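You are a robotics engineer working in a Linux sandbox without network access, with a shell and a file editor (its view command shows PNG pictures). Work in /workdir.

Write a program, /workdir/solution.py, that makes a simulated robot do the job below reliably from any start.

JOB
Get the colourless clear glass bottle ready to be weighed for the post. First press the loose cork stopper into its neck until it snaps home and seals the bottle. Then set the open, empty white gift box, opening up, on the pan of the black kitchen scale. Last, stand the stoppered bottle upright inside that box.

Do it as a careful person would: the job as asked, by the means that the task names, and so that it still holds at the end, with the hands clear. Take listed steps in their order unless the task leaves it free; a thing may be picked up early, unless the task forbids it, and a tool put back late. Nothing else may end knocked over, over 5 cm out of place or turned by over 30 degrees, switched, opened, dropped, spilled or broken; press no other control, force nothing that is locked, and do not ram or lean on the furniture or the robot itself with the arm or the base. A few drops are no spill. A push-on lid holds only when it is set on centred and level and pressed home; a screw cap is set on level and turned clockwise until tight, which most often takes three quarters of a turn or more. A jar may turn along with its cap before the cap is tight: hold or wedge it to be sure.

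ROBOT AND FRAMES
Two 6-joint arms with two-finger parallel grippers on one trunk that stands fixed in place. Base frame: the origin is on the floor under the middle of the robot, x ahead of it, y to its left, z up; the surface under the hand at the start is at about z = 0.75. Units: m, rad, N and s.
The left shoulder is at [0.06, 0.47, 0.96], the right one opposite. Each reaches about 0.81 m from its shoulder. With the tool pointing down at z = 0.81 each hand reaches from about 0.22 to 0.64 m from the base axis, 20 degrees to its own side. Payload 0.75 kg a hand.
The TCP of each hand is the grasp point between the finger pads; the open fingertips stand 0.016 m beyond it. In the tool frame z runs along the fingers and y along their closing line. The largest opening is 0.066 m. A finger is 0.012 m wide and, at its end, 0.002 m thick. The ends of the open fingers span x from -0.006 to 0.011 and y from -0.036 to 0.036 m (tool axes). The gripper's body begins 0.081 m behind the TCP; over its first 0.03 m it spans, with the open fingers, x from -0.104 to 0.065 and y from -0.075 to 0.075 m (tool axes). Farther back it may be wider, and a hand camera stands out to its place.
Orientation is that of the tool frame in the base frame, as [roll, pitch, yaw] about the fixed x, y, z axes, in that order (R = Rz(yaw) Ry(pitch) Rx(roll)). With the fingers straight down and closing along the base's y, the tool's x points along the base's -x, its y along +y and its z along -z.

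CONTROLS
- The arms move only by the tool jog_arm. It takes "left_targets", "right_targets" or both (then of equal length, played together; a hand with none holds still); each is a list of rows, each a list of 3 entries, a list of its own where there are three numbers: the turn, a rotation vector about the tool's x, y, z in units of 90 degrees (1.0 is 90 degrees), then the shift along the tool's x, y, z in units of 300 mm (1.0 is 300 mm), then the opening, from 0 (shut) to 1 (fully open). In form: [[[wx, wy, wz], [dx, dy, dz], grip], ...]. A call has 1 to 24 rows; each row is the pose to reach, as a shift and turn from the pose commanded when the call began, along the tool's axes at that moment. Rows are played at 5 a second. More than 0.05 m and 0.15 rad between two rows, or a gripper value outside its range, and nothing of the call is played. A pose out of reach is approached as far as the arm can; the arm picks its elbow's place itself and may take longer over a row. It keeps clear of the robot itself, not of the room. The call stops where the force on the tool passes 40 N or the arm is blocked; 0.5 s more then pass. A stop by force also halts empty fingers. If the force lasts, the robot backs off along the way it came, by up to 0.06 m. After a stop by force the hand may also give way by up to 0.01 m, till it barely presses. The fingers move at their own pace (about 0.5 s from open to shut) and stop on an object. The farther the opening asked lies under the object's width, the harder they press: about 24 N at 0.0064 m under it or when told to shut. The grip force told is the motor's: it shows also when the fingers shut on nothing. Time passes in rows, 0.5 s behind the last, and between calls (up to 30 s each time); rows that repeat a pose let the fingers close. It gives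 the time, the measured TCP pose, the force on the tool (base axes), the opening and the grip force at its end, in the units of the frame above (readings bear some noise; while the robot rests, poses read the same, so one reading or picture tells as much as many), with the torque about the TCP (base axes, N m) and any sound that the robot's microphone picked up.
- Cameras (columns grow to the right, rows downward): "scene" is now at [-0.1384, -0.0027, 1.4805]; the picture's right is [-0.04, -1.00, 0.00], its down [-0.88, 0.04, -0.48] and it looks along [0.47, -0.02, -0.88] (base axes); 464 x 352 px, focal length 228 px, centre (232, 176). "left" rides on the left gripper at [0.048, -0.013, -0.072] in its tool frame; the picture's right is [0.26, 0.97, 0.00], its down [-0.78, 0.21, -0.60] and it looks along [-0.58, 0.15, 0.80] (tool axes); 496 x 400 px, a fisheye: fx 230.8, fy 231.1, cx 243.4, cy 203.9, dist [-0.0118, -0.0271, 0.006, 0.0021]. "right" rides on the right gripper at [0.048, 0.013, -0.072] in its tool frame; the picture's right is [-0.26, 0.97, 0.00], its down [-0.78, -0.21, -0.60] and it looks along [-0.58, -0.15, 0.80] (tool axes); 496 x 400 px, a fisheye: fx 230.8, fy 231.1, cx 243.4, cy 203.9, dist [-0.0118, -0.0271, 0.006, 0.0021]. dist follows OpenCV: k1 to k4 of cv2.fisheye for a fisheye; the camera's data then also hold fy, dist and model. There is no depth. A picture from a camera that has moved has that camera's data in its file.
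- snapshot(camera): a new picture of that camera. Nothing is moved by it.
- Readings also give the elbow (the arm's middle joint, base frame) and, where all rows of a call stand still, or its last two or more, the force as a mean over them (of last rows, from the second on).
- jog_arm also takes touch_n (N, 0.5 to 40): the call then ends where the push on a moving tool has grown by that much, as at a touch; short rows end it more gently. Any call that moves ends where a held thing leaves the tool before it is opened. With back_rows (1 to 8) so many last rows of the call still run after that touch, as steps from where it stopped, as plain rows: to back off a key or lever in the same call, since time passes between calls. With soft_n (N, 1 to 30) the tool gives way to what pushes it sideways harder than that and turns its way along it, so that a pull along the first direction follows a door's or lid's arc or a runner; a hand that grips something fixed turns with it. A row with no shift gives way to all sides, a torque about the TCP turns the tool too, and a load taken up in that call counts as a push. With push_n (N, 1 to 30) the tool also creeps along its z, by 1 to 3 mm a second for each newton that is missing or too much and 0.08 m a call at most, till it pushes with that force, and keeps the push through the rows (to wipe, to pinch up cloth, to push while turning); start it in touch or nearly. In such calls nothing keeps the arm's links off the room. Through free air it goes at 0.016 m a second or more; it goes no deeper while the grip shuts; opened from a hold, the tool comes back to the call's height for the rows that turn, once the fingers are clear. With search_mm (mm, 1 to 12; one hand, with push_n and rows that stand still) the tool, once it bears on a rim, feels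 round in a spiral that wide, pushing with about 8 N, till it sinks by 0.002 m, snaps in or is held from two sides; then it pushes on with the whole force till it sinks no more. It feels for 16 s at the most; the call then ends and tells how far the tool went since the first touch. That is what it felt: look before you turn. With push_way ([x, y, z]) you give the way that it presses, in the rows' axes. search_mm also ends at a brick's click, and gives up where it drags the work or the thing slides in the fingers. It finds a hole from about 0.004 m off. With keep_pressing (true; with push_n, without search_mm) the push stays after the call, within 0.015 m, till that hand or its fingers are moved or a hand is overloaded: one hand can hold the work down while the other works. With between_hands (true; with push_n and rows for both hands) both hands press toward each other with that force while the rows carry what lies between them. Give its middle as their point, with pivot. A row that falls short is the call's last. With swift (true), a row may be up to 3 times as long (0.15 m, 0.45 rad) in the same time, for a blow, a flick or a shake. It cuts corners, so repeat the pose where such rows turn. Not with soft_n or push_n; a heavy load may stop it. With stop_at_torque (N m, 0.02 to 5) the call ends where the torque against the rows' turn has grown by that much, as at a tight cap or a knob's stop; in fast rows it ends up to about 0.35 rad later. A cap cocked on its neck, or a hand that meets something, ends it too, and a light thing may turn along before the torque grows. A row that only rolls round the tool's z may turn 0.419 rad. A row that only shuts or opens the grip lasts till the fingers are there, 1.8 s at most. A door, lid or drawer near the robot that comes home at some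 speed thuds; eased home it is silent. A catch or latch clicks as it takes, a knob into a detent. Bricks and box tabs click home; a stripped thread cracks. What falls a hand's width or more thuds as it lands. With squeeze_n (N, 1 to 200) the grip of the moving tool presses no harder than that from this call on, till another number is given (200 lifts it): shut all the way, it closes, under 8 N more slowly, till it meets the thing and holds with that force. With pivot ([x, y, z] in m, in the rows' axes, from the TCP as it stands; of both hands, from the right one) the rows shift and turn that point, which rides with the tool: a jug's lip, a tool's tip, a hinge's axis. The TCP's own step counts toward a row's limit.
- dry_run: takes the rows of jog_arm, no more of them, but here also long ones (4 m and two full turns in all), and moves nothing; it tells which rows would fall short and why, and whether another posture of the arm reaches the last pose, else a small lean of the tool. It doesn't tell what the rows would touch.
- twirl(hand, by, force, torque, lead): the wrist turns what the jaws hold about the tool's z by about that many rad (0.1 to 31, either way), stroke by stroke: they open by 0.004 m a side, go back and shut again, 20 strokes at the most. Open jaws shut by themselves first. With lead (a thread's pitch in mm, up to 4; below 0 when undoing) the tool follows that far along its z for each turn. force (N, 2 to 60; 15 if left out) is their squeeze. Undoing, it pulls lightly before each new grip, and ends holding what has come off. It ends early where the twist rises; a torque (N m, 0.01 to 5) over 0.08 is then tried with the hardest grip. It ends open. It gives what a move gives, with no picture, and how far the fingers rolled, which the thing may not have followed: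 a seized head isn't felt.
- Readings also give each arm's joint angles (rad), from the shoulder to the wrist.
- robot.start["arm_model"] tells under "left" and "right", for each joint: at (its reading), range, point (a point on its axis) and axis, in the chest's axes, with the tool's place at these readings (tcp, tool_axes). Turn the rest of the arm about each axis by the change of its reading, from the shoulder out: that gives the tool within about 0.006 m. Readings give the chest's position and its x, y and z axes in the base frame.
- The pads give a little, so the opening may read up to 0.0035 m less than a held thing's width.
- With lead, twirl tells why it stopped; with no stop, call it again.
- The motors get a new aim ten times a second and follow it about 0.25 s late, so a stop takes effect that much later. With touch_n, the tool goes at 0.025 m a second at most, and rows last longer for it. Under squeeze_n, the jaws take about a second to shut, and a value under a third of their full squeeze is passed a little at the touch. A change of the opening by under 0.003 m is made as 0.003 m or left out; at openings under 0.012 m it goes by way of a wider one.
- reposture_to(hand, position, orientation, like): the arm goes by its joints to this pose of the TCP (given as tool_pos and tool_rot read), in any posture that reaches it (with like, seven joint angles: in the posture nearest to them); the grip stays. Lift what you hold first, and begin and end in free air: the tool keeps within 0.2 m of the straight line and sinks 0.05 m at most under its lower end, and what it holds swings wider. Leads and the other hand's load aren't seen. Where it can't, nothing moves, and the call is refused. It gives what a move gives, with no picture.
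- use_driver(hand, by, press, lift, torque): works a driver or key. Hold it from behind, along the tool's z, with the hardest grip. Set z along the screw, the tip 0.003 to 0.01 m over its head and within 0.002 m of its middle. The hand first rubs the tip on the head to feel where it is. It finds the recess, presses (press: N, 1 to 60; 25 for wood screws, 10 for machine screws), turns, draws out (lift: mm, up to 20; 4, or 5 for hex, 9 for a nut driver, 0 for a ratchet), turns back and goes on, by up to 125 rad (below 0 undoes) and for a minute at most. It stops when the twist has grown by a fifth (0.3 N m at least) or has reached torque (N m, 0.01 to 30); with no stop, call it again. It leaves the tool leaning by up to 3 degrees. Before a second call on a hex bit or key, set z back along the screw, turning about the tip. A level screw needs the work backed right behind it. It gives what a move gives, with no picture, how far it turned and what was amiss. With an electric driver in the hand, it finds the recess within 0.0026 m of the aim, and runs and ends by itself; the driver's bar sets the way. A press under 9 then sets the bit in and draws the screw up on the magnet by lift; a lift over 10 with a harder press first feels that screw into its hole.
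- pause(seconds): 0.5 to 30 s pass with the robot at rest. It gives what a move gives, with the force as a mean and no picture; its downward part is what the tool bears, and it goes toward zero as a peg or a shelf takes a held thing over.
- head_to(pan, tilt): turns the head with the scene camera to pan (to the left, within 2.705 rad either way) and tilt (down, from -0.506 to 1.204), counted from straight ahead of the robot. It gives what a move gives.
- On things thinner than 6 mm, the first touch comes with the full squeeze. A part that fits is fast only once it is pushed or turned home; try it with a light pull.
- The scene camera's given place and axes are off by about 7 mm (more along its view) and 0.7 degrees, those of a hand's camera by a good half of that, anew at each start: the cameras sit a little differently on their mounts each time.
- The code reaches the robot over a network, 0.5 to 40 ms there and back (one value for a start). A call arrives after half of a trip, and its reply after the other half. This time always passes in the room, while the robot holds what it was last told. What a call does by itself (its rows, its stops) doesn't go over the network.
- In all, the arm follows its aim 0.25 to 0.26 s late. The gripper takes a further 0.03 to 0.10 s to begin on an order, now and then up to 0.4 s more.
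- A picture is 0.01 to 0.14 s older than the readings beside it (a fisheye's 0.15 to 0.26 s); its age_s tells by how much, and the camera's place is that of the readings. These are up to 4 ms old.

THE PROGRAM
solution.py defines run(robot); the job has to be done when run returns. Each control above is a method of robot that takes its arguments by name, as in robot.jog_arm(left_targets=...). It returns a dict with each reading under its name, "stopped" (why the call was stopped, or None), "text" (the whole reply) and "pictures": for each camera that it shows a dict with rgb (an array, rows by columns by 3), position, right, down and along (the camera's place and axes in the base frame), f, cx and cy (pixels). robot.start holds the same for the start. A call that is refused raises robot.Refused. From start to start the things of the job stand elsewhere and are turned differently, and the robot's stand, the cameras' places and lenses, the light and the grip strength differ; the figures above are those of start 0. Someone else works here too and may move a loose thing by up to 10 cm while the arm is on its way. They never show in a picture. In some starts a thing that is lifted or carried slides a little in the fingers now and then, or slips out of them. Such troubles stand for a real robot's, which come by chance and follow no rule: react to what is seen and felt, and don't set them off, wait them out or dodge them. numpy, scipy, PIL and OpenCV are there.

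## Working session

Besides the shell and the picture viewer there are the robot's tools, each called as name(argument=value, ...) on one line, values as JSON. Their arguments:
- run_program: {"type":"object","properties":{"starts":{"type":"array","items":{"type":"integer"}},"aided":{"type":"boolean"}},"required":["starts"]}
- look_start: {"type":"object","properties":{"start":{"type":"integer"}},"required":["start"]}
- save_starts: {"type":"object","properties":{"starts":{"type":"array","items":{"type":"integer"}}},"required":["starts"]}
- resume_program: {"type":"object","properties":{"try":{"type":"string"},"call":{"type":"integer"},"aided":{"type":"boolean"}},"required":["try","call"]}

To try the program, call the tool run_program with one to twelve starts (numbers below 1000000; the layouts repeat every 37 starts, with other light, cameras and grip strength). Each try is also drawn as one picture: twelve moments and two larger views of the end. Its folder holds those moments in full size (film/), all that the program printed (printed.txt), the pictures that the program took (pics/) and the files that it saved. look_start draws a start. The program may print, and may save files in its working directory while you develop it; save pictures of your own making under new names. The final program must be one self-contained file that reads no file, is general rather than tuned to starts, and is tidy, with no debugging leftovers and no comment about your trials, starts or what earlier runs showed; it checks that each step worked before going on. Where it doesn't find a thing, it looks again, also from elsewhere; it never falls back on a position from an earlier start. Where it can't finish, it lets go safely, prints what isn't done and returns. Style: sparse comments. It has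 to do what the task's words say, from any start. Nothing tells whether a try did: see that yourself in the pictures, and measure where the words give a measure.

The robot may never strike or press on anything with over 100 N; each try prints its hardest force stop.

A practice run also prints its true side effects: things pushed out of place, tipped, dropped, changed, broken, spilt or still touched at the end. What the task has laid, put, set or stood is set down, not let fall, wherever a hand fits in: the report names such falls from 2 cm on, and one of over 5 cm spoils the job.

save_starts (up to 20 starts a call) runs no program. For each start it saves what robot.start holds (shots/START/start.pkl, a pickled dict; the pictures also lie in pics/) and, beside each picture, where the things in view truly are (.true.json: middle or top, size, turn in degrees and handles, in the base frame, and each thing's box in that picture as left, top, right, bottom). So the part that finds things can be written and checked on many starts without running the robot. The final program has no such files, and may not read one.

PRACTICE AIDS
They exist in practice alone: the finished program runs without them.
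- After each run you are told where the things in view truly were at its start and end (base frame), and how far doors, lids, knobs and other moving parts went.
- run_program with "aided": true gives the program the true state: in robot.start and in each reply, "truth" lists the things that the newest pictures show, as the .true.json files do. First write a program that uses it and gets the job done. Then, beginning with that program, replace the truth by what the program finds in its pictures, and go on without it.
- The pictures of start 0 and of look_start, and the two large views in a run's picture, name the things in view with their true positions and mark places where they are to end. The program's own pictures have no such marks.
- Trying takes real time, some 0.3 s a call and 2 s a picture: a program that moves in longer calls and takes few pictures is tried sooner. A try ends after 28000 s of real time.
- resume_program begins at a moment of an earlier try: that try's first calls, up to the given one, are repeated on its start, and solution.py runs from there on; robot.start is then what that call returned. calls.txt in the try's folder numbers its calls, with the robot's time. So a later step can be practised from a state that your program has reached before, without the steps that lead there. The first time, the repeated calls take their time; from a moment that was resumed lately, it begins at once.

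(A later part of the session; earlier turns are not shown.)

```bash
cd /workdir && cat src/40_motion.py src/50_plans.py
```

```text
# Clearance. An arm is a set of balls; an obstacle is a post (x, y, radius, top).

def arm_balls(hand, pose, q, opening=FULL_OPENING):
    balls = [[0.048, -0.013 * SIDE[hand], -0.078, 0.02], [-0.075, 0, -0.105, 0.036], [-0.045, 0, -0.135, 0.03],
             [0, 0, -0.105, 0.04], [0, 0, -0.15, 0.04], [0, 0, -0.2, 0.06]]
    for side in (-1, 1):
        balls.append([0, 0.048 * side, -0.105, 0.04])
        balls += [[0.002, side * (opening / 2 + out), z, radius] for out, z, radius in
                  ((0, 0.008, 0.008), (0.003, -0.015, 0.012), (0.01, -0.04, 0.018), (0.018, -0.065, 0.024))]
    balls = np.array(balls)
    forearm = np.linspace(backed(pose, HAND_LENGTH)[..., :3, 3], elbow_of(hand, q), 7, axis=-2)
    return np.concatenate([transform(pose, balls[:, :3]), forearm], -2), np.r_[balls[:, 3], np.full(7, 0.052)]


def outside(aside, above):
    return np.where((aside > 0) & (above > 0), np.hypot(aside, above), np.maximum(aside, above))


def clearance(hand, pose, posts, opening=FULL_OPENING, other_arm=None, slack=0.0):
    """Least distance of the arm from the obstacles; -1 where it cannot take the pose."""
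    q = inverse(hand, pose)
    centres, radii = arm_balls(hand, pose, q, opening)
    room = outside(centres[..., 0] - STAND_FRONT, centres[..., 2] - STAND_TOP)
    for x, y, radius, top in posts:
        room = np.minimum(room, outside(length(centres[..., :2] - [x, y]) - radius, centres[..., 2] - top))
    for centre, radius in zip(*other_arm or ()):
        room = np.minimum(room, length(centres - centre) - radius - 0.01)
    possible = ((q > JOINT_MIN - 2 * slack) & (q < JOINT_MAX + slack)).all(-1)
    return np.where(possible & (centres[..., 2] - radii > TABLE).all(-1), (room - radii).min(-1), -1.0)


class Rig:
    """The robot, moved and read in the calibrated frame."""

    def __init__(self, robot):
        self.robot, self.reading = robot, robot.head_to(pan=0.0, tilt=0.95)
        self.calibration = Calibration()
        self.commanded = {hand: self.read_pose(hand) for hand in HANDS}
        self.opening = dict.fromkeys(HANDS, FULL_OPENING)
        self.sag = dict.fromkeys(HANDS, 0.0)
        self.free = {}
        self.heard = ""
        self.resting = False

    def call(self, control, **arguments):
        reply = getattr(self.robot, control)(**arguments)
        self.heard += "".join(line for line in reply["text"].splitlines() if "heard" in line)
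        return reply

    def read_pose(self, hand):
        rotation = Rotation.from_euler("xyz", self.reading[f"{hand}_tool_rot"]).as_matrix()
        return make_pose(rotation, self.reading[f"{hand}_tool_pos"])

    def joints(self, hand):
        return np.delete(self.reading[f"{hand}_joint angles"], 2) * np.where([1, 0, 0, 1, 0, 1], -SIDE[hand], 1)

    def tool(self, hand):
        return self.calibration.correction(hand, self.joints(hand)) @ self.read_pose(hand)

    def width(self, hand):
        return self.reading[f"{hand}_gripper_width"]

    def balls(self, hand):
        return arm_balls(hand, self.tool(hand), self.joints(hand), self.width(hand))

    def look(self, camera):
        if not self.resting:
            self.reading, self.resting = self.call("pause", seconds=0.5), True
        picture = self.call("snapshot", camera=camera)["pictures"][camera]
        view = View(camera, picture, self.read_pose(camera) if camera in HANDS else None)
        view.pose = self.calibration.camera_pose(view)
        for hand in HANDS:
            if hand == camera and self.opening[hand] == FULL_OPENING:
                view.free *= self.free.get(hand, 1)
            else:
                view.hide(*(part[hand == camera:] for part in self.balls(hand)))
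        return view

    def play(self, hand, poses, hold=0, **options):
        """Command these poses, given as the motors read them, one a row."""
        poses = poses + poses[-1:] * hold
        for first in range(0, len(poses), 24):
            part = poses[first:first + 24]
            steps = np.linalg.inv(self.commanded[hand]) @ np.array(part)
            rows = [[(turn_vector(step[:3, :3]) / (np.pi / 2)).tolist(), (step[:3, 3] / 0.3).tolist(),
                     self.opening[hand] / FULL_OPENING] for step in steps]
            self.reading, self.resting = self.call("jog_arm", **{f"{hand}_targets": rows}, **options), False
            self.commanded[hand] = part[-1]
            if self.reading["stopped"] or "out of reach" in self.reading["text"]:
                self.commanded[hand] = self.read_pose(hand)
                raise Trouble((self.reading["stopped"] or f"a pose was out of the {hand} arm's reach").split(";")[0])

    def grip(self, hand, opening, squeeze=200):
        self.opening[hand] = opening
        self.play(hand, [self.commanded[hand]], hold=2, squeeze_n=squeeze)

    def relax(self, hand):
        self.play(hand, straight(self.commanded[hand], self.read_pose(hand), 0.01))

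    def drive(self, hand, stops):
        """Command these joint angles in turn."""
        stops = [inverse(hand, self.commanded[hand]), *stops]
        self.play(hand, [pose for a, b in zip(stops, stops[1:]) for pose in by_joints(hand, a, b)])

    def steer(self, hand, path):
        """Take the arm through these joint angles; the shoulder's command runs ahead by its friction and sag."""
        now, stops = inverse(hand, self.read_pose(hand)), []
        lead = inverse(hand, self.commanded[hand]) - now
        for before, q in zip([now, *path], path):
            lever = extension(hand, forward(hand, q))
            lead = lead * np.exp(-np.abs(q - before) / 0.1)
            down, up = np.array([0.006, 0.011 - 0.07 * lever]) - self.sag[hand] * lever
            lead[1] = max(lead[1], down) if q[1] > before[1] else min(lead[1], up)
            stops.append(q + lead)
        self.drive(hand, stops)

    def glide(self, hand, pose):
        path = straight(self.read_pose(hand), self.calibration.as_read(hand, pose), 0.012)
        self.steer(hand, inverse(hand, np.array(path)))

    def bears_down(self, hand):
        return (self.read_pose(hand) - self.commanded[hand])[2, 3] > 0.018

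    def reach(self, hand, pose, within=0.003):
        for _ in range(5):
            self.glide(hand, pose)
            if gap(self.tool(hand), pose)[0] < within or self.bears_down(hand):
                break
        if gap(self.tool(hand), pose)[0] > 0.015:
            raise Trouble(f"the {hand} hand did not get to its place")

    def bend(self, hand, *changes):
        """Change the command of the three big joints."""
        self.drive(hand, inverse(hand, self.commanded[hand]) + np.pad(changes, ((0, 0), (0, 3))))

    def levers(self, hand, point):
        """How a point of the tool moves with each of the three big joints."""
        places = transform(forward(hand, self.joints(hand) + 1e-4 * np.eye(4, 6, -1)), point)[:, 0]
        return (places[1:] - places[0]).T / 1e-4

    def lower(self, hand, drop):
        """Move by the shoulder alone, so that friction keeps the other joints where they are."""
        self.steer(hand, [nodded(hand, self.read_pose(hand), drop)])

    def lift(self, hand, rise):
        goal = self.tool(hand)[2, 3] + rise
        for _ in range(8):
            if self.tool(hand)[2, 3] < goal:
                self.lower(hand, min(self.tool(hand)[2, 3] - goal, -0.005))

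    def sink(self, hand, depth):
        """Go down until the hand meets something, by this much at most; tells how far it went."""
        start, gone = self.tool(hand)[2, 3], [0.0] * 3
        while gone[-1] < depth and not self.bears_down(hand) and len(gone) < 40:
            self.lower(hand, np.clip(depth - gone[-1], 0.002, 0.003))
            gone.append(start - self.tool(hand)[2, 3])
            if gone[-1] > 0.002 and gone[-1] - gone[-3] < 0.001:
                break
        return gone[-1]

    def land(self, hand, pose, rise, beyond):
        """Sink onto a pose from above, and at most this far beyond; gives the height over it at the end."""
        self.reach(hand, forward(hand, nodded(hand, pose, -rise)), within=0.004)
        height = (self.tool(hand) - pose)[2, 3]
        return height - self.sink(hand, height + beyond)

    def miss(self, hand, point, goal):
        """How far beside the goal `lower` would take a point of the tool, and its height over the goal."""
        offset, way = transform(self.tool(hand), point)[0] - goal, self.levers(hand, point)[:, 1]
        return length(offset - way * offset[2] / way[2]), offset[2]

    def settle(self, hand, point, goal, within=0.001):
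        """Bring a point of the tool to the goal by small hops, which free the joints from their friction."""
        for count in range(14):
            error = goal - transform(self.tool(hand), point)[0]
            if count and self.miss(hand, point, goal)[0] < within * (1 + count / 14) and abs(error[2]) < 0.0015:
                break
            if self.bears_down(hand):
                raise Trouble(f"something is under the {hand} hand")
            change = np.linalg.solve(self.levers(hand, point), error * (0.6 if length(error) < 0.003 else 0.9))
            self.bend(hand, change + HOP, change + HOP, change, change)

    def rise(self, hand, posts):
        """Go straight up over everything on the table, tilting the tool outward where the joints need it."""
        pose = self.read_pose(hand)
        across = turn_z(outward(hand, pose))[:, 1]
        leans, path = turn(np.outer(np.arange(0, -0.3, -0.02), across)), []
        needed = np.clip(clearance(hand, pose, posts, self.width(hand), slack=0.2) - 0.002, -0.05, 0.02)
        for _ in np.arange(pose[2, 3], TABLE + BOTTLE_HEIGHT + 0.08, 0.02):
            options = make_pose(leans @ pose[:3, :3], pose[:3, 3] + 0.02 * Z)
            options = options[clearance(hand, options, posts, self.width(hand), slack=0.02) > needed]
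            if len(options):
                pose = options[0]
                path.append(inverse(hand, pose))
        self.steer(hand, path)

    def travel(self, hand, pose, posts):
        """Go by the joints, round the obstacles."""
        other_arm = self.balls(OTHER[hand])
        ends = start, goal = np.array([self.joints(hand), inverse(hand, self.calibration.as_read(hand, pose))])

        def room(q):
            tool = self.calibration.correction(hand, q) @ forward(hand, q)
            return np.minimum(clearance(hand, tool, posts, self.width(hand), other_arm, slack=0.15),
                              tool[..., 2, 3] - TABLE - 0.06)

        def clear(a, b):
            path = np.linspace(a, b, 3 + int(np.abs((b - a) * [3, 3, 3, 1, 1, 1]).max() / 0.1))[1:]
            away = gap(forward(hand, path)[:, None], forward(hand, ends))[0]
            return (room(path) > np.minimum(0.04, (at_ends - 0.004 + 0.15 * away).min(1))).all()

        at_ends = np.maximum(room(ends), [-0.05, 0.005])
        rng = np.random.default_rng(0)
        vias = start + rng.random((4000, 1)) * (goal - start) + rng.normal(0, 0.7, (4000, 6)) * rng.random((4000, 1))
        vias = vias[room(vias) > 0.02]
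        for via in vias[np.argsort(length((vias[:, None] - ends) * [2, 2, 2, 1, 1, 0.5]).sum(1))]:
            if clear(start, via) and clear(via, goal):
                path = by_joints(hand, start, via, 0.85) + by_joints(hand, via, goal, 0.85)
                return self.steer(hand, inverse(hand, np.array(path)))
        raise Trouble(f"there is no clear way for the {hand} arm")

    def park(self, hand, posts):
        if max(gap(self.tool(hand), survey_pose(hand, SURVEY[-1]))) > 0.05:
            self.travel(hand, survey_pose(hand, SURVEY[-1]), posts)

    def survey(self, swing):
        """Pictures of the table from all round, with the hands swung aside by so many degrees."""
        views = []
        for hand in HANDS:
            for stop in SURVEY:
                self.travel(hand, survey_pose(hand, stop, swing), ANYTHING)
                views.append(self.look(hand))
        return views + [self.look("scene")]

    def calibrate(self, views):
        free, tips = {}, {}
        for hand in HANDS:
            free[hand], tips[hand] = find_fingers([view for view in views if view.camera == hand])
        for view in views:
            view.free *= free.get(view.camera, 1)
        calibration, agreement = calibrate(views, tips)
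        if agreement < 0.5:
            raise Trouble("the cameras' pictures do not agree")
        self.calibration, self.free = calibration, free
        for view in views:
            view.pose = calibration.camera_pose(view)


def survey_pose(hand, stop, swing=0):
    x, y, z, heading, tilt, roll = stop
    side = SIDE[hand]
    return hand_pose(np.array([x, side * y, z]), *np.radians([side * (heading + swing), tilt, side * roll]))


# Choice of hand and grasp. A thing's pose has its origin under its middle; a grasp is the tool's pose in that frame.

def bottle_posts(bottle):
    x, y, z = bottle[:3, 3]
    return [(x, y, 0.04, z + SHOULDER_HEIGHT), (x, y, 0.018, z + BOTTLE_HEIGHT + 0.02)]


def box_posts(box):
    return [(box[0, 3], box[1, 3], 0.07, box[2, 3] + BOX_HEIGHT)]


def upright(pose, yaw, height=None):
    return make_pose(turn_z(yaw), [pose[0, 3], pose[1, 3], pose[2, 3] if height is None else height])


def strain(hand, pose, posts, opening=FULL_OPENING, margin=0.012):
    """The cost of a pose for being near obstacles or the end of the arm's reach."""
    room, q = clearance(hand, pose, posts, opening), inverse(hand, pose)
    return (np.where(room > margin, 0.04 / np.clip(room, margin, 0.04), np.inf)
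            + 2 * np.maximum(0, 0.95 - q[..., 2]) + 2 * np.maximum(0, 0.5 - q[..., 4]))


def path_is_clear(hand, poses, posts, opening, margin=0.012):
    path = np.array([pose for a, b in zip(poses, poses[1:]) for pose in straight(a, b, 0.03)])
    return clearance(hand, path, posts, opening).min() > margin and np.abs(np.diff(inverse(hand, path), axis=0)).max() < 0.6


def cheapest(options):
    return [option[1:] for option in sorted(options, key=lambda option: option[0]) if option[0] < np.inf]


def over_neck(hand, bottle, height, tilt, aside=0.0, depth=0.0):
    return hand_pose(bottle[:3, 3] + (BOTTLE_HEIGHT + height) * Z, outward(hand, bottle) + aside, tilt, depth=depth)


def plan_cork(cork, bottle, posts):
    """The hand, and a grasp across the cork's head."""
    lying = cork[2, 2] < 0.7
    heading, tilt = np.radians(combinations(range(0, 360, 180 if lying else 10), range(14, 95, 3)))
    grasps = hand_pose((CORK_HEIGHT - CORK_HEAD / 2) * Z, heading, tilt, depth=-0.006)
    options = []
    for hand in HANDS:
        cost = (2 * np.abs(tilt - 0.35) + 0.2 * np.abs(inverse(hand, cork @ grasps)[:, 5])
                + sum(strain(hand, backed(cork @ grasps, back), posts, margin=0.002) for back in (0, 0.04, 0.08)) / 2
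                + strain(hand, over_neck(hand, bottle, 0.04, tilt), []))
        options += zip(cost, [hand] * len(cost), grasps)
    for option in cheapest(options):
        return option
    raise Trouble("neither hand can get at the cork")


def plan_press(bottle):
    """The hand that can press on the cork most nearly upright, and its tilt."""
    options = [(2 * tilt + strain(hand, over_neck(hand, bottle, 0.05, tilt), [], margin=0.001), hand, tilt)
               for hand in HANDS for tilt in np.radians(range(0, 60, 5))]
    for option in cheapest(options):
        return option
    raise Trouble("neither hand can press on the cork")


def box_waypoint(box, goal, bottle):
    """Where the box passes on its way to the goal, round the bottle."""
    ends = np.array([box[:2, 3], goal[:2, 3]])
    vias = ends[0] + combinations(*[np.linspace(-0.2, 0.2, 21)] * 2).T
    room = length(np.linspace(vias[:, None], ends, 20) - bottle[:2, 3]).min((0, 2))
    needed = min(0.135, length(ends - bottle[:2, 3]).min() - 0.002)
    cost = length(vias[:, None] - ends) @ [1.1, 1] + 100 * np.maximum(0, needed - room)
    return vias[np.argmin(cost + (vias[:, 0] < STAND_FRONT + 0.085))]


def plan_box(box, goal, bottle, clutter):
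    """The hand, a pinch on one wall of the box, and the box's way to above the goal; or None."""
    posts, height, via = bottle_posts(bottle), TABLE + BOX_LIFT, box_waypoint(box, goal, bottle)
    quarter, wall, along, tilt, skew = combinations(range(4), (-1, 1), (0, -0.015), np.radians(range(0, 61, 10)),
                                                    np.radians(range(-120, 121, 15)))
    points = np.stack([along, wall * (BOX_WIDTH - BOX_WALL) / 2, 0 * wall + BOX_HEIGHT - 0.006], -1)
    grasps = make_pose(turn_z(quarter * np.pi / 2), 0 * Z) @ hand_pose(points, 0.0, tilt)
    spins = wrapped(yaw_of(goal) - yaw_of(box), np.pi / 2) + skew
    crowding = 40 * np.maximum(0, 0.05 - clutter((box @ grasps)[:, :2, 3])) + np.where(along * tilt < -0.014, np.inf, 0)
    options = []
    for hand in HANDS:
        cost = (1.4 * np.abs(tilt - 0.2) - 20 * along + 0.25 * np.abs(spins) + 2 * np.abs(wrapped(skew, np.pi / 2))
                + crowding + strain(hand, box @ grasps, posts, PINCH_OPENING)
                + strain(hand, upright(goal, yaw_of(box) + spins) @ grasps, posts, PINCH_OPENING))
        options += zip(cost, [hand] * len(cost), grasps, spins)
    for hand, grasp, spin in cheapest(options):
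        end = upright(goal, yaw_of(box) + spin, height)
        way = [upright(box, yaw_of(box), height), make_pose(turn_z(yaw_of(box)), [*via, height]), end]
        poses = np.array([shifted(box, 0.08 * Z), box, *way, shifted(end, -BOX_LIFT * Z), shifted(end, 0.05 * Z)])
        if path_is_clear(hand, poses @ grasp, posts, PINCH_OPENING):
            return hand, grasp, way
    return None


def plan_relay(box, pan, bottle, clutter):
    """A move of the box to a free spot from where a hand can take it on to the pan."""
    spots = box[:2, 3] + combinations(*[np.linspace(-0.21, 0.21, 15)] * 2).T
    on_pan = np.abs((spots - pan[:2, 3]) @ pan[:2, :2] + [PAN_OFFSET, 0])
    spots = spots[(clutter(spots) > 0.07) & (length(spots - bottle[:2, 3]) > 0.125) & (spots[:, 0] > STAND_FRONT + 0.1)
                  & (outside(*(on_pan - SCALE_SIZE / 2).T) > 0.075)]
    options = [(length(spot - SHOULDER[hand][:2]) + 0.5 * length(spot - box[:2, 3]), hand, make_pose(np.eye(3), [*spot, TABLE]))
               for spot in spots for hand in HANDS if SIDE[hand] * (pan - box)[1, 3] > 0]
    for hand, spot in cheapest(options):
        plan = plan_box(box, upright(spot, outward(hand, spot)), bottle, clutter)
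        if plan and plan_box(upright(spot, yaw_of(plan[2][-1])), pan, bottle, clutter):
            return plan
    raise Trouble("neither hand can bring the box to the scale")


def plan_bottle(bottle, box):
    """The hand, a grasp of the bottle's neck, and the bottle's pose in the box, as square to it as may be."""
    tilt, aside, end_aside = np.radians(combinations(range(20, 90, 10), range(-45, 46, 15), range(-40, 41, 5)))
    options = []
    for hand in HANDS:
        heading = outward(hand, bottle) + aside - yaw_of(bottle)
        grasps = hand_pose(NECK_GRIP_HEIGHT * Z, heading, tilt, depth=0.004)
        ends = upright(box, outward(hand, box) + end_aside - heading, box[2, 3] + BOX_WALL)
        cost = (np.abs(tilt - 0.87) + 0.4 * (np.abs(aside) + np.abs(end_aside))
                + 2 * np.abs(wrapped(yaw_of(ends) - yaw_of(box), np.pi / 2))
                + strain(hand, bottle @ grasps, []) + strain(hand, ends @ grasps, []))
        options += zip(cost, [hand] * len(cost), grasps, ends)
    for hand, grasp, end in cheapest(options):
        way = np.array([bottle, shifted(bottle, 0.11 * Z), shifted(end, 0.09 * Z), end]) @ grasp
        if path_is_clear(hand, [backed(way[0], 0.08), *way, backed(way[-1], 0.08)], box_posts(box), FULL_OPENING):
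            return hand, grasp, end
    raise Trouble("neither hand can bring the bottle to the box")
```

```bash
cd /workdir && cat src/60_job.py
```

```text
class Job:
    """What is known of the things, and the steps that move them."""

    def __init__(self, robot):
        self.rig = Rig(robot)
        self.scale = self.box = self.bottle = self.cork = self.clutter = None
        self.sealed = self.finished = False
        self.hand, self.load, self.trail = HANDS[0], None, []
        self.cork_in_hand = None
        self.doubt, self.false_alarms = None, []

    def pan(self):
        return shifted(self.scale, PAN_OFFSET * self.scale[:3, 0] + SCALE_HEIGHT * Z)

    def mouth(self):
        return self.bottle[:3, 3] + BOTTLE_HEIGHT * Z

    def posts(self):
        return [] if self.box is None else bottle_posts(self.bottle) + box_posts(self.box)

    def box_on_pan(self):
        return self.box is not None and gap(self.box, self.pan())[0] < 0.016 and self.box[2, 2] > 0.99

    def bottle_in_box(self):
        return self.box is not None and gap(self.bottle, self.box)[0] < 0.025

    def next_step(self):
        if self.load == "cork":
            return self.insert_cork
        if not self.sealed:
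            return self.press_cork if self.cork is None else self.pick_cork
        if self.bottle_in_box():
            return self.inspect
        return self.move_bottle if self.box_on_pan() else self.move_box

    def undone(self):
        steps = {"the cork is not pressed home": self.sealed, "the box is not on the pan": self.box_on_pan(),
                 "the bottle was not seen standing in the box": self.finished}
        return [step for step, done in steps.items() if not done]

    def look_around(self, swing):
        views = self.rig.survey(swing)
        if not self.rig.free:
            self.rig.calibrate(views)
        scale, box = find_scale(views), find_box(views)
        found = {"scale": scale, "box": box, "bottle": find_bottle(views, box)}
        for name, pose in found.items():
            if pose is None:
                raise Trouble(f"the {name} was not found")
        found["cork"] = None if self.load or self.sealed else find_cork(views)
        for name, pose in found.items():
            known = getattr(self, name)
            if self.doubt and self.doubt[0] == name and pose is not None and gap(known, pose)[0] < 0.005:
                self.false_alarms.append(self.doubt)
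            setattr(self, name, pose)
        self.clutter, self.doubt = find_clutter(views, box), None

    def expect(self, name, outline, views, least=FOUND, **spread):
        """Make sure that a thing is still in its place; a check that proved too strict is eased."""
        pose, score = fit(outline, getattr(self, name), views, **spread)
        if score < least * 0.7 ** self.false_alarms.count((name, outline)):
            self.doubt = name, outline
            raise Trouble(f"the {name} is not where it was")
        return pose

    def follow(self, name, outline, views, least, **spread):
        """Look at a thing with the working hand, and refine its pose by all views of this approach."""
        views.append(self.rig.look(self.hand))
        pose = self.expect(name, outline, views[-1:], least, **spread)
        if gap(pose, getattr(self, name))[0] > 0.006:
            del views[:-1]
        setattr(self, name, fit(outline, pose, views, **spread)[0])

    def onlookers(self):
        return [self.rig.look(camera) for camera in ("scene", OTHER[self.hand])]

    def mind_bottle(self):
        self.expect("bottle", bottle_outline, self.onlookers())

    def take(self, name, width, squeeze=200):
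        self.rig.grip(self.hand, 0.0, squeeze)
        if not max(0.001, width - 0.005) < self.rig.width(self.hand) < width + 0.004:
            raise Trouble(f"the fingers missed the {name}")
        self.load, self.trail = name, [self.rig.tool(self.hand)]
        self.rig.sag[self.hand] = BOTTLE_SAG if name == "bottle" else 0.0

    def carry(self, pose):
        self.rig.reach(self.hand, pose, within=0.01)
        self.trail.append(pose)
        if self.rig.width(self.hand) < 0.001:
            raise Trouble(f"the {self.load} slipped out")

    def release(self, opening):
        self.load, self.rig.sag[self.hand] = None, 0.0
        self.rig.relax(self.hand)
        self.rig.grip(self.hand, opening)

    def put_back(self):
        """Set the load down where it was taken."""
        self.rig.lift(self.hand, 0.005)
        for pose in self.trail[:0:-1]:
            self.rig.reach(self.hand, pose, within=0.01)
        self.rig.land(self.hand, self.trail[0], 0.02, 0.01)
        self.release(PINCH_OPENING if self.load == "box" else FULL_OPENING)

    def withdraw(self):
        """Get both hands clear; only the cork stays in the fingers."""
        rig, hand = self.rig, self.hand
        if rig.opening[hand] == 0 and (not self.load or rig.width(hand) < 0.001):
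            self.release(min(FULL_OPENING, rig.width(hand) + PINCH_OPENING))
        if self.load in ("box", "bottle"):
            self.put_back()
        rig.rise(hand, self.posts())
        if not self.load:
            rig.grip(hand, FULL_OPENING)
        for hand in (hand, OTHER[hand]):
            try:
                rig.park(hand, ANYTHING)
            except Trouble:
                rig.park(hand, self.posts())

    def pick_cork(self):
        self.hand, grasp = plan_cork(self.cork, self.bottle, self.posts())
        rig, hand, views = self.rig, self.hand, []
        rig.travel(hand, backed(self.cork @ grasp, 0.08), self.posts())
        for distance in (0.04, 0.003):
            self.follow("cork", cork_outline, views, 0.55)
            self.mind_bottle()
            rig.glide(hand, backed(self.cork @ grasp, distance))
        self.follow("cork", cork_outline, views, 0.55)
        rig.settle(hand, ORIGIN, (self.cork @ grasp)[:3, 3])
        self.follow("cork", cork_outline, views, 0.55)
        self.take("cork", 2 * HEAD_RADIUS)
        self.cork, self.cork_in_hand = None, np.linalg.inv(grasp)
        rig.lift(hand, 0.005)
        self.carry(backed(rig.tool(hand), 0.08))
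        self.mind_bottle()

    def sight_cork(self, view, least=0.5):
        """Measure how the cork sits in the fingers, where it may have slid down."""
        tool = self.rig.tool(self.hand)
        places = shifted(tool @ self.cork_in_hand, np.outer([0, -0.005, -0.01], Z))
        cork = best_fit(cork_outline, places, [view], least, lean=0.1, masked=False)
        if cork is None:
            raise Trouble("the cork is not seen in the fingers")
        self.cork_in_hand = np.linalg.inv(tool) @ cork

    def hover(self, height, aside=0.0, tilt=None):
        """The tool's pose that holds the cork this high over the neck, upright unless a tilt is given."""
        x, y, z = self.cork_in_hand[:3, 2]
        rotation = over_neck(self.hand, self.bottle, 0.0, tilt or np.arctan2(-x, -z), aside)[:3, :3]
        if tilt is None:
            rotation = turn(np.cross(rotation @ [x, y, z], Z)) @ rotation
        return make_pose(rotation, self.mouth() + height * Z - rotation @ self.cork_in_hand[:3, 3])

    def sight_neck(self):
        """The last view tells in which direction the neck lies, all of them together how far."""
        rig, hand, views = self.rig, self.hand, []
        aslant = [self.hover(0.045, aside, 0.95) for aside in (-0.55, 0.55)]
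        for pose in [pose for pose in aslant if clearance(hand, pose, []) > 0] + [self.hover(0.045)]:
            rig.travel(hand, pose, self.posts())
            self.follow("bottle", neck_outline, views, FOUND)
        self.sight_cork(views[-1])
        rig.glide(hand, self.hover(0.024))
        self.follow("bottle", neck_outline, views, FOUND)
        self.sight_cork(views[-1])
        offset = (fit(neck_outline, self.bottle, views[-1:], shift=0.001, rise=0.001)[0] - self.bottle)[:3, 3]
        ray = unit(self.mouth() - views[-1].pose[:3, 3])
        self.bottle = shifted(self.bottle, offset - ray * (offset @ ray))
        rig.glide(hand, self.hover(0.01))

    def try_neck(self, farther):
        """Lower the cork; where it lands on the rim, lift it off again."""
        rig, hand, tip = self.rig, self.hand, self.cork_in_hand[:3, 3]
        aim, way = self.mouth() + farther * turn_z(outward(hand, self.bottle))[:, 0], rig.levers(hand, tip)[:, 1]
        rig.settle(hand, tip, aim + 0.005 * way / way[2], 0.0006)
        rig.sink(hand, rig.miss(hand, tip, aim)[1] + 0.007)
        view = rig.look(hand)
        self.sight_cork(view, least=0.25)
        self.expect("bottle", collar_outline, [view], 0.55, masked=False)
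        if rig.miss(hand, self.cork_in_hand[:3, 3], aim)[1] < -0.005:
            return True
        rig.lift(hand, 0.005)
        return False

    def insert_cork(self):
        rig, hand = self.rig, self.hand
        for _ in range(4):
            self.sight_neck()
            if any(self.try_neck(farther) for farther in (0.0, 0.0, 0.0012, -0.0012)):
                self.release(0.038)
                rig.lift(hand, 0.012)
                rig.grip(hand, FULL_OPENING)
                rig.glide(hand, shifted(rig.tool(hand), 0.03 * Z))
                return
            rig.glide(hand, self.hover(0.045))
        raise Trouble("the cork does not go into the neck")

    def press_cork(self):
        self.hand, tilt = plan_press(self.bottle)
        rig, hand, views = self.rig, self.hand, []
        rig.park(OTHER[hand], self.posts())
        rig.travel(hand, over_neck(hand, self.bottle, 0.07, max(tilt, 0.35)), self.posts())
        self.follow("bottle", corked_outline, views, 0.55)
        rig.glide(hand, over_neck(hand, self.bottle, 0.05, tilt))
        self.follow("bottle", corked_outline, views, 0.55)
        if not shows_cork(views[-1], self.bottle):
            raise Trouble("the cork was not found")
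        rig.grip(hand, 0.012)
        tip, top = np.array([0.0025, 0, FINGERTIPS[0, 2]]), self.mouth() + CORK_HEAD * Z
        rig.glide(hand, over_neck(hand, self.bottle, CORK_HEAD + 0.009, tilt, depth=-tip[2]))
        for stride in (0.005, 0.009, 0.013):
            rig.settle(hand, tip, top + 0.006 * Z)
            rig.heard = ""
            with contextlib.suppress(Trouble):
                for drop in [0.003] * 5 + [stride] * int(0.04 / stride):
                    aside = 0.7 * (top - transform(rig.tool(hand), tip)[0])[:2]
                    rig.bend(hand, np.linalg.solve(rig.levers(hand, tip), [*aside, -drop]))
                    if "snap" in rig.heard or length(aside) > 0.006 or rig.miss(hand, tip, top)[1] < -0.009:
                        break
            rig.relax(hand)
            rig.lift(hand, 0.008)
            if "snap" in rig.heard:
                self.sealed = True
                self.withdraw()
                return
        raise Trouble("the cork did not snap home")

    def move_box(self):
        plan = plan_box(self.box, self.pan(), self.bottle, self.clutter)
        self.hand, grasp, way = plan or plan_relay(self.box, self.pan(), self.bottle, self.clutter)
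        rig, hand, views = self.rig, self.hand, []
        rig.grip(hand, PINCH_OPENING)
        rig.travel(hand, shifted(self.box @ grasp, 0.08 * Z), self.posts())
        self.follow("box", box_outline, views, 0.8, yaw=0.04)
        self.mind_bottle()
        rig.reach(hand, shifted(self.box @ grasp, 0.033 * Z))
        self.follow("box", box_outline, views, 0.8, yaw=0.04)
        rig.reach(hand, self.box @ grasp)
        self.expect("box", box_outline, [rig.look(hand), *self.onlookers()], 0.6, yaw=0.04)
        self.take("box", BOX_WALL, squeeze=12)
        self.mind_bottle()
        grasp = np.linalg.inv(self.box) @ rig.tool(hand)
        rig.lift(hand, 0.005)
        for pose in way:
            self.carry(pose @ grasp)
        self.expect("scale", scale_outline, [rig.look(hand), *self.onlookers()], yaw=0.02)
        self.box = upright(way[-1], yaw_of(way[-1]), self.pan()[2, 3] if plan else TABLE)
        rig.land(hand, self.box @ grasp, 0.015, 0.01)
        self.release(PINCH_OPENING)
        rig.glide(hand, shifted(rig.tool(hand), 0.07 * Z))
        self.follow("box", box_outline, [], 0.8, shift=0.005, yaw=0.05)
        self.mind_bottle()
        rig.park(hand, self.posts())
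        rig.grip(hand, FULL_OPENING)

    def move_bottle(self):
        self.hand, grasp, end = plan_bottle(self.bottle, self.box)
        rig, hand, views = self.rig, self.hand, []
        rig.travel(hand, shifted(backed(self.bottle @ grasp, 0.07), 0.02 * Z), self.posts())
        for distance, within in ((0.04, 0.006), (0.0, 0.002)):
            self.follow("bottle", corked_outline, views, 0.55)
            rig.reach(hand, backed(self.bottle @ grasp, distance), within)
        self.expect("bottle", corked_outline, [rig.look(hand)])
        self.take("bottle", 2 * HEAD_RADIUS)
        grasp = np.linalg.inv(self.bottle) @ rig.tool(hand)
        rig.lift(hand, 0.005)
        self.carry(shifted(self.bottle @ grasp, 0.1 * Z))
        self.carry(shifted(end @ grasp, 0.085 * Z))
        self.expect("box", box_outline, self.onlookers(), 0.6, yaw=0.04)
        if rig.land(hand, shifted(end @ grasp, 0.05 * Z), 0.025, 0.01) > -0.007:
            raise Trouble("the bottle met the rim of the box")
        rig.land(hand, end @ grasp, 0.018, 0.012)
        self.bottle = end
        self.release(FULL_OPENING)
        rig.glide(hand, backed(rig.tool(hand), 0.08))
        self.follow("bottle", corked_outline, [], 0.55, shift=0.005)
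        rig.park(hand, self.posts())

    def inspect(self):
        views = [self.rig.look(self.hand), *self.onlookers()]
        self.scale = self.expect("scale", scale_outline, views, yaw=0.02)
        self.box = self.expect("box", box_outline, views, yaw=0.04)
        self.bottle = self.expect("bottle", bottle_outline, views, yaw=0.25)
        self.finished = self.bottle_in_box()

    def work(self):
        for swing in (0, 0, 15, 0, 25) * 3:
            try:
                self.withdraw()
                self.look_around(swing)
                for _ in range(9):
                    self.next_step()()
                    if self.finished:
                        return
            except Trouble as trouble:
                print(f"Looking again: {trouble}.")

    def give_up(self):
        with contextlib.suppress(Trouble):
            if self.load == "cork":
                self.rig.travel(self.hand, self.trail[-1], self.posts())
                self.put_back()
            self.withdraw()


def run(robot):
    job = Job(robot)
    job.work()
    if job.undone():
        job.give_up()
        print("Not done: " + "; ".join(job.undone()) + ".")
    else:
        print("Done: the corked bottle stands in the box on the scale.")
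```

```bash
cd /workdir && cat src/30_things.py; cat dev/jl.py dev/tr.py dev/data.py dev/tplan.py
```

```text
# Outlines. Each gives, for an eye in the thing's frame, points on the edges that it sees and their directions.

def line(a, b, count):
    return np.stack([np.linspace(a, b, 2 * count + 1)[1::2], np.tile(unit(np.subtract(b, a)), (count, 1))])


def arc(eye, radius, height, side, count, span=1.5, rounding=0.0):
    """The near (1) or far (-1) side of a level circle; rounded, it bulges up (above 0) or down (below 0)."""
    radial = turn_z(np.arctan2(eye[1], eye[0]) + np.linspace(-span, span, count))[:, :, 0] * side
    points, along = (radius - abs(rounding)) * radial + (height - rounding) * Z, np.cross(Z, radial)
    out = unit(np.cross(along, points - eye))
    out *= np.sign((out * (radial + np.sign(rounding) * Z)).sum(1))[:, None]
    return np.stack([points + abs(rounding) * out, along])


def flanks(eye, radius, low, high, count):
    spread = np.arccos(min(1.0, radius / length(eye[:2])))
    ends = radius * turn_z(np.arctan2(eye[1], eye[0]) + np.array([-spread, spread]))[:, :, 0]
    return np.hstack([line(end + low * Z, end + high * Z, count) for end in ends])


def block_outline(eye, size, low, high):
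    parts = []
    for axis, side in itertools.product((0, 1), (-1, 1)):
        middle, half = side * np.eye(3)[axis] * size[axis] / 2, np.eye(3)[1 - axis] * size[1 - axis] * 0.42
        for height in (low, high) if side * eye[axis] > size[axis] / 2 else (high,):
            parts.append(line(middle - half + height * Z, middle + half + height * Z, 10))
    return np.hstack(parts)


def upright_edges(eye, width, rounding, low, high, count):
    corners = (width / 2 - rounding) * combinations((-1, 1), (-1, 1), (0,)).T
    across = unit(np.cross(Z, corners - eye))
    order = np.argsort(across @ eye)
    ends = [corners[i] + side * rounding * across[i] for i, side in ((order[0], -1), (order[-1], 1))]
    return np.hstack([line(end + low * Z, end + high * Z, count) for end in ends])


def scale_outline(eye):
    return block_outline(eye, SCALE_SIZE, 0.002, SCALE_HEIGHT)


def box_outline(eye):
    return np.hstack([block_outline(eye, [BOX_WIDTH] * 2, 0, BOX_HEIGHT), upright_edges(eye, BOX_WIDTH, 0, 0, BOX_HEIGHT, 5)])


def bottle_outline(eye):
    return np.hstack([upright_edges(eye, BOTTLE_WIDTH, 0.005, 0.005, 0.18, 24), flanks(eye, 0.0135, 0.225, 0.257, 6),
                      arc(eye, 0.0151, BOTTLE_HEIGHT - 0.001, -1, 8), arc(eye, 0.016, BOTTLE_HEIGHT - 0.0164, 1, 6)])


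def collar_outline(eye):
    return np.hstack([arc(eye, 0.015, BOTTLE_HEIGHT - 0.0125, 1, 16), arc(eye, 0.016, BOTTLE_HEIGHT - 0.0164, 1, 16)])


def neck_outline(eye):
    rings = [(0.0112, 0.0003, 1), (0.0156, 0.0012, 1), (0.0105, 0.0004, -1), (0.0151, 0.0009, -1), (0.011, 0.0095, -1)]
    return np.hstack([collar_outline(eye)] + [arc(eye, r, BOTTLE_HEIGHT - below, side, 16) for r, below, side in rings])


def head_outline(eye, under):
    top = under + CORK_HEAD
    return np.hstack([arc(eye, HEAD_RADIUS, top, -np.sign(eye[2] - top), 24, rounding=0.002),
                      arc(eye, HEAD_RADIUS, under, np.sign(eye[2] - under), 24, rounding=-0.0014),
                      flanks(eye, HEAD_RADIUS, under + 0.002, top - 0.002, 5)])


def cork_outline(eye):
    under = CORK_HEIGHT - CORK_HEAD
    shank = np.hstack([arc(eye, SHANK_RADIUS, 0, np.sign(eye[2]), 20, rounding=-0.002),
                       flanks(eye, SHANK_RADIUS, 0.002, under, 10)])
    rays = eye - shank[0]
    at_head = shank[0] + rays * (under - shank[0, :, 2:]) / rays[:, 2:]
    return np.hstack([head_outline(eye, under), shank[:, (length(at_head[:, :2]) > HEAD_RADIUS) | (eye[2] < under)]])


def corked_outline(eye):
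    return np.hstack([head_outline(eye, BOTTLE_HEIGHT), arc(eye, 0.016, BOTTLE_HEIGHT - 0.0164, 1, 10)])


def fit(outline, pose, views, shift=0.003, rise=0.002, yaw=0.0, lean=0.0, masked=True):
    """Move an outline, which may be off by about so much, onto the pictures' edges: its pose and its score."""
    spread = np.array([lean, lean, yaw, shift, shift, rise])

    def moved(amounts):
        return pose @ make_pose(turn(amounts[..., :3] * spread[:3]), amounts[..., 3:] * spread[3:])

    rng, offsets, gone = np.random.default_rng(0), np.arange(-120, 121) / 4, np.zeros(6)
    for reach, blur in ((1.0, 1.5), (0.4, 0.6), (0.15, 0.1)):
        tables, levers = [], []
        for view in views:
            points, along = outline((np.linalg.inv(pose) @ view.pose)[:3, 3])
            pixels = view.project(transform(moved(1e-3 * np.eye(7, 6, -1)), points))
            normals = unit(view.project(transform(pose, points + 1e-4 * along)) - pixels[0])[:, ::-1] * [1, -1]
            seen = view.sees(transform(pose, points)) | (not masked)
            tables.append(view.edges(pixels[0][:, None] + offsets[:, None] * normals[:, None], normals[:, None])[seen])
            levers.append((4e3 * (pixels[1:] - pixels[0]) * normals).sum(2).T[seen])
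        tables, levers = np.concatenate(tables), np.concatenate(levers)
        if len(tables) < 15:
            return pose, np.nan
        tables = cv2.GaussianBlur(tables, (41, 1), 4 * blur)
        mean, covariance = np.zeros(6), np.eye(6) * reach ** 2
        for count in (2000, 600, 400, 400, 400):
            trials = rng.multivariate_normal(mean, covariance, count)
            columns = np.clip(trials @ levers.T + 120.5, 0, 240).astype(int)
            scores = tables[np.arange(len(tables)), columns].mean(1) - 0.005 * ((gone + trials) ** 2).sum(1)
            best = trials[np.argsort(-scores)[:24]]
            mean, covariance = best[:8].mean(0), 1.5 * np.cov(best.T)
        pose, gone = moved(mean), gone + mean
    return pose, scores.max()


# Finding things: likely places in a plan view that all pictures vote on, each tried with the thing's outline.

def plan_view(views, height):
    """The median of all pictures on a level plane: brightness, and green and blue over red, against the table's."""
    points = np.dstack([GRID, np.full(GRID.shape[:2], height)])
    seen = np.array([view.sees(points) for view in views])
    layers = np.sort(np.where(seen[..., None], [sample(view.rgb, view.project(points)) for view in views], 255), axis=0)
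    count = seen.sum(0)
    colour = np.take_along_axis(layers, np.array([(count - 1) // 2, count // 2])[..., None], 0).mean(0) + 1
    tones = np.dstack([colour[..., 0], colour[..., 1:] / colour[..., :1]])
    table = np.median(tones[count > 0], axis=0)
    tones[count == 0] = table
    return tones[..., 0] / table[0], tones[..., 1] - table[1], tones[..., 2] - table[2]


def patches(mask, size, height, count):
    """Poses of the rectangles, or with one size the discs, that the mask fills best without running over."""
    reach = int(length(size) / 2 / CELL) + 10
    cells = np.moveaxis(np.mgrid[-reach:reach + 1, -reach:reach + 1], 0, -1) * CELL
    yaws, scores = np.radians(range(0, 180, 6) if len(size) == 2 else [0]), []
    for yaw in yaws:
        extent = np.abs(cells @ turn_z(yaw)[:2, :2]) if len(size) == 2 else length(cells)[..., None]
        beyond = (extent - np.divide(size, 2)).max(2)
        inside, around = beyond < -0.002, (beyond > 0.004) & (beyond < 0.014)
        scores.append(cv2.filter2D(np.float32(mask), -1, inside / inside.sum() - around / around.sum()))
    best, yaws, found = np.max(scores, axis=0), yaws[np.argmax(scores, axis=0)], []
    for _ in range(count):
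        cell = np.unravel_index(best.argmax(), best.shape)
        found.append(make_pose(turn_z(yaws[cell]), [*GRID[cell], height]))
        best[length(GRID - GRID[cell]) < 0.6 * size[-1]] = -1
    return found


def ramp(values, low, high):
    return np.clip((values - low) / (high - low), 0, 1)


def best_fit(outline, poses, views, least=FOUND, **spread):
    best = None
    for pose in poses:
        pose, score = fit(outline, pose, views, **spread)
        if score > 0.2:
            pose, score = fit(outline, pose, views, **spread)
        if score > least:
            best, least = pose, score
    return best


def find_scale(views):
    """The scale's x points from its display to its pan."""
    light, _, blue = plan_view(views, TABLE + SCALE_HEIGHT)
    places = patches(ramp(light, 0.8, 0.5) * ramp(blue, 0.15, 0.3), SCALE_SIZE, TABLE, 3)
    places += patches(ramp(blue, 0.15, 0.3), SCALE_SIZE, TABLE, 3)
    scale = best_fit(scale_outline, places, views, shift=0.005, yaw=0.05)
    if scale is not None:
        local = (GRID - scale[:2, 3]) @ scale[:2, :2]
        ends = [np.percentile(light[(np.abs(local - [x, 0]) < [0.012, 0.03]).all(2)], 40) for x in (-0.085, 0.085)]
        return upright(scale, yaw_of(scale) + np.pi * np.argmax(ends))
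    return None


def find_box(views):
    places = []
    for floor in (TABLE, TABLE + SCALE_HEIGHT):
        light, _, blue = plan_view(views, floor + BOX_HEIGHT)
        places += patches(ramp(light, 0.45, 0.7) * ramp(blue, 0.15, 0.35), [BOX_WIDTH] * 2, floor, 3)
    return best_fit(box_outline, places, views, shift=0.004, rise=0.004, yaw=0.06, lean=0.05)


def find_bottle(views, box):
    """Its thick foot looks dark from all sides."""
    light, _, blue = plan_view(views, TABLE + 0.008)
    places = patches(ramp(light, 0.9, 0.55) * ramp(blue, 0.5, 0.3), [BOTTLE_WIDTH] * 2, TABLE, 8)
    places += [] if box is None else [shifted(box, BOX_WALL * Z)]
    places = [upright(place, yaw_of(place) + more) for place in places for more in (0, np.pi / 4)]
    return best_fit(bottle_outline, places, views, shift=0.006, rise=0.001, yaw=0.25)


def find_cork(views):
    """It may stand, or lie on its side after a fall."""
    _, green, blue = plan_view(views, TABLE + CORK_HEIGHT)
    places = patches(ramp(green, 0.02, 0.1) * ramp(blue - green, 0.1, 0.02), [2 * HEAD_RADIUS], TABLE, 8)
    return best_fit(cork_outline, places, views, rise=0.001)



def find_clutter(views, box):
    """A function that tells how far points of the table are from anything but the box."""
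    light, _, blue = plan_view(views, TABLE + 0.025)
    taken = ((blue > 0.15) | (light < 0.5)) & (np.abs((GRID - box[:2, 3]) @ box[:2, :2]).max(2) > BOX_WIDTH / 2 + 0.015)
    taken = cv2.morphologyEx(np.uint8(taken), cv2.MORPH_OPEN, np.ones((5, 5), np.uint8))
    distances = CELL * cv2.distanceTransform(1 - taken, cv2.DIST_L2, 5)
    return lambda points: sample(distances, (points - GRID[0, 0])[:, ::-1] / CELL)


def shows_cork(view, bottle):
    """The cork's top is of one even colour, unlike the open neck."""
    across = np.linspace(-0.008, 0.008, 7)
    red = sample(view.rgb, view.project(transform(bottle, combinations(across, across, [BOTTLE_HEIGHT + CORK_HEAD]).T)))[:, 0]
    return red.std() < 0.14 * red.mean()


import sys,pickle; sys.path.insert(0,'dev')
exec(open('src/10_geometry.py').read())
np.set_printoptions(precision=1,suppress=True,linewidth=200,formatter={'float':lambda x:f'{x:6.1f}'})
def series(run,h):
    L=pickle.load(open(f'runs/{run}/log.pkl','rb'))
    rp=lambda o:make_pose(Rotation.from_euler('xyz',o[h+'_tool_rot']).as_matrix(),o[h+'_tool_pos'])
    C=rp(L[0][2]); out=[]
    for i,(n,k,o) in enumerate(L):
        if h+'_targets' not in k: continue
        w,d,g=k[h+'_targets'][-1]; C=C@make_pose(turn(np.array(w)*np.pi/2),np.array(d)*.3)
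        if o['stopped']: C=rp(o)
        out.append((i,inverse(h,C),inverse(h,rp(o)),C,rp(o)))
    return out
if __name__=='__main__':
    S=series(sys.argv[1],sys.argv[2]); a,b=int(sys.argv[3]),int(sys.argv[4])
    for p,s in zip(S,S[1:]):
        if a<=s[0]<=b: print(s[0],'dcmd',(s[1]-p[1])*1e3,'dq',(s[2]-p[2])*1e3,'lead',(s[1]-s[2])*1e3)
# truth trace: run hand a b names
exec(open('dev/data.py').read())
r,h,a,b=sys.argv[1:5]; L=pickle.load(open(f'runs/{r}/log.pkl','rb')); cal=Calibration(); cal.__dict__=pickle.load(open(f'runs/{r}/cal.pkl','rb'))
for i in range(int(a),int(b)+1):
    n,k,o=L[i]
    if n!='jog_arm': continue
    P=make_pose(Rotation.from_euler('xyz',o[h+'_tool_rot']).as_matrix(),o[h+'_tool_pos']); P=cal.correction(h,inverse(h,P))@P; T={t['name']:t for t in o.get('truth',[]) if 'centre' in t}
    print(i,len(k.get(h+'_targets',[])),P[:3,3]*1e3,o[h+'_gripper_width'],*[(np.round(np.array(T[NAMES[x]]['centre'])*1e3).astype(int).tolist(),T[NAMES[x]]['tilt']) for x in sys.argv[5:] if NAMES[x] in T],*[l for l in o['text'].split('\n') if 'heard' in l])
import pickle,re,glob,sys,time,os
for _f in 'src/10_geometry.py src/20_views.py src/30_things.py src/40_motion.py src/50_plans.py'.split():
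    if os.path.exists('/workdir/'+_f): exec(compile(open('/workdir/'+_f).read(),_f,'exec'))
np.set_printoptions(precision=1,suppress=True,linewidth=200)
NAMES={'cork':'clear gift bottle stopper','bottle':'clear gift bottle','box':'gift box','pan':'kitchen scale pan_top'}
def tpose(T,k):
    t=T.get(NAMES[k])
    if t is None: return None
    if k=='pan': return make_pose(turn_z(np.radians(t['yaw']+90)),t['top'])
    return make_pose(turn_z(np.radians(t.get('yaw',0))),np.array(t['centre'])-Z*{'cork':.0144,'bottle':.1384,'box':.026}[k])
def load(run):
    "views of a run; each has .n (call), .tag, .T (truth so far), .width"
    L=pickle.load(open(f'/workdir/runs/{run}/log.pkl','rb')); cal=Calibration(); cal.__dict__=pickle.load(open(f'/workdir/runs/{run}/cal.pkl','rb'))
    tags={}
    for l in open(f'/workdir/runs/{run}/dev.txt'):
        m=re.match(r'\[(\d+)\] (\w+)',l)
        if m: tags.setdefault(int(m[1]),m[2])
    T={}; V=[]; last=None; tag='survey'
    for i,(n,k,o) in enumerate(L):
        for t in o.get('truth',[]): T[t['name']+('_top' if 'top' in t else '')]=t
        if 'left_tool_pos' in o: last=o
        if i in tags and tags[i]!='calibrated': tag=tags[i]
        if n=='snapshot':
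            c=k['camera']; tool=None if c=='scene' else make_pose(Rotation.from_euler('xyz',last[c+'_tool_rot']).as_matrix(),last[c+'_tool_pos'])
            v=View(c,o['pictures'][c],tool); v.pose=cal.camera_pose(v); v.n=i; v.tag=tag; v.T=dict(T); v.run=run; v.reading=last
            if tool is not None: v.hand=cal.correction(c,v.joints)@tool
            V.append(v)
    for h in HANDS:
        free,_=find_fingers([v for v in V[:15] if v.camera==h])
        for v in V:
            if v.camera==h: v.free=free
    return V
def hide(v):
    for h in HANDS:
        if h!=v.camera:
            P=make_pose(Rotation.from_euler('xyz',v.reading[h+'_tool_rot']).as_matrix(),v.reading[h+'_tool_pos']); v.hide(*arm_balls(h,P,inverse(h,P)))
    return v
RUNS=[os.path.basename(os.path.dirname(f)) for f in sorted(glob.glob('/workdir/runs/*/cal.pkl'))]
def crop(v,point,half,size=300,marks=(),img=None,label=None):
    c=v.project(np.asarray(point)); s=size/(2*half); M=np.array([[s,0,size/2-.5-s*c[0]],[0,s,size/2-.5-s*c[1]]])
    im=cv2.warpAffine(np.ascontiguousarray((v.rgb if img is None else img)[...,::-1]),M,(size,size),flags=cv2.INTER_CUBIC)
    for P,col in marks:
        for u in v.project(np.reshape(P,(-1,3))): cv2.circle(im,tuple(np.round((M@[*u,1])*8).astype(int).clip(-9999,9999).tolist()),8,col,-1,cv2.LINE_AA,3)
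    cv2.putText(im,label or f'{v.run[9:]} {v.n} {v.tag}',(2,12),0,0.4,(0,255,255)); return im
def sheet(ims,cols,name='/workdir/v/m.png'):
    ims=list(ims)
    while len(ims)%cols: ims.append(ims[0]*0)
    cv2.imwrite(name,np.vstack([np.hstack(ims[i:i+cols]) for i in range(0,len(ims),cols)]))
import sys,time; sys.path.insert(0,'dev')
from geo import truth
for f in 'src/10_geometry.py src/20_views.py src/40_motion.py src/50_plans.py'.split(): exec(open(f).read())
np.set_printoptions(precision=2,suppress=True,linewidth=200)
for w in (0,15,-15): print([round(float(clearance('left',survey_pose('left',s,w),ANYTHING)),3) for s in SURVEY])
clutter=lambda p:np.full(len(p),1.0)
for s in range(37):
    T=truth(s); pl=lambda n,z=TABLE,a=0:make_pose(turn_z(np.radians(T[n]['yaw']+a)),[*T[n].get('centre',T[n].get('top'))[:2],z])
    t=time.time(); B,X,P=pl('clear gift bottle'),pl('gift box'),pl('kitchen scale pan_top',.768,90)
    C=pl('clear gift bottle stopper') if s!=33 else make_pose(np.eye(3),[.56,.1,.75]); tl=lambda g:round(np.degrees(np.arccos(-g[2,2])))
    h,g=plan_cork(C,B,bottle_posts(B)+box_posts(X)); o=f'{s} cork {h[0]}{tl(g)} {float(clearance(h,C@g,bottle_posts(B))):.3f}'
    hp,tp=plan_press(B); o+=f' press {hp[0]}{np.degrees(tp):.0f}'; a=plan_box(X,P,B,clutter)
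    if not a:
        a=plan_relay(X,P,B,clutter); o+=f' relay {a[0][0]}{tl(a[1])} {a[2][-1][:2,3]}'; X=upright(a[2][-1],yaw_of(a[2][-1]),TABLE); a=plan_box(X,P,B,clutter)
    E=upright(P,yaw_of(a[2][-1])); o+=f' box {a[0][0]}{tl(a[1])} sk{np.degrees(wrapped(yaw_of(E)-yaw_of(P),np.pi/2)):.0f} el{inverse(a[0],X@a[1])[2]:.2f},{inverse(a[0],E@a[1])[2]:.2f}'
    h,g,e=plan_bottle(B,E); print(o,f'bot {h[0]}{tl(g)} {np.degrees(wrapped(yaw_of(e)-yaw_of(E),np.pi/2)):.0f} t{time.time()-t:.1f}')
```

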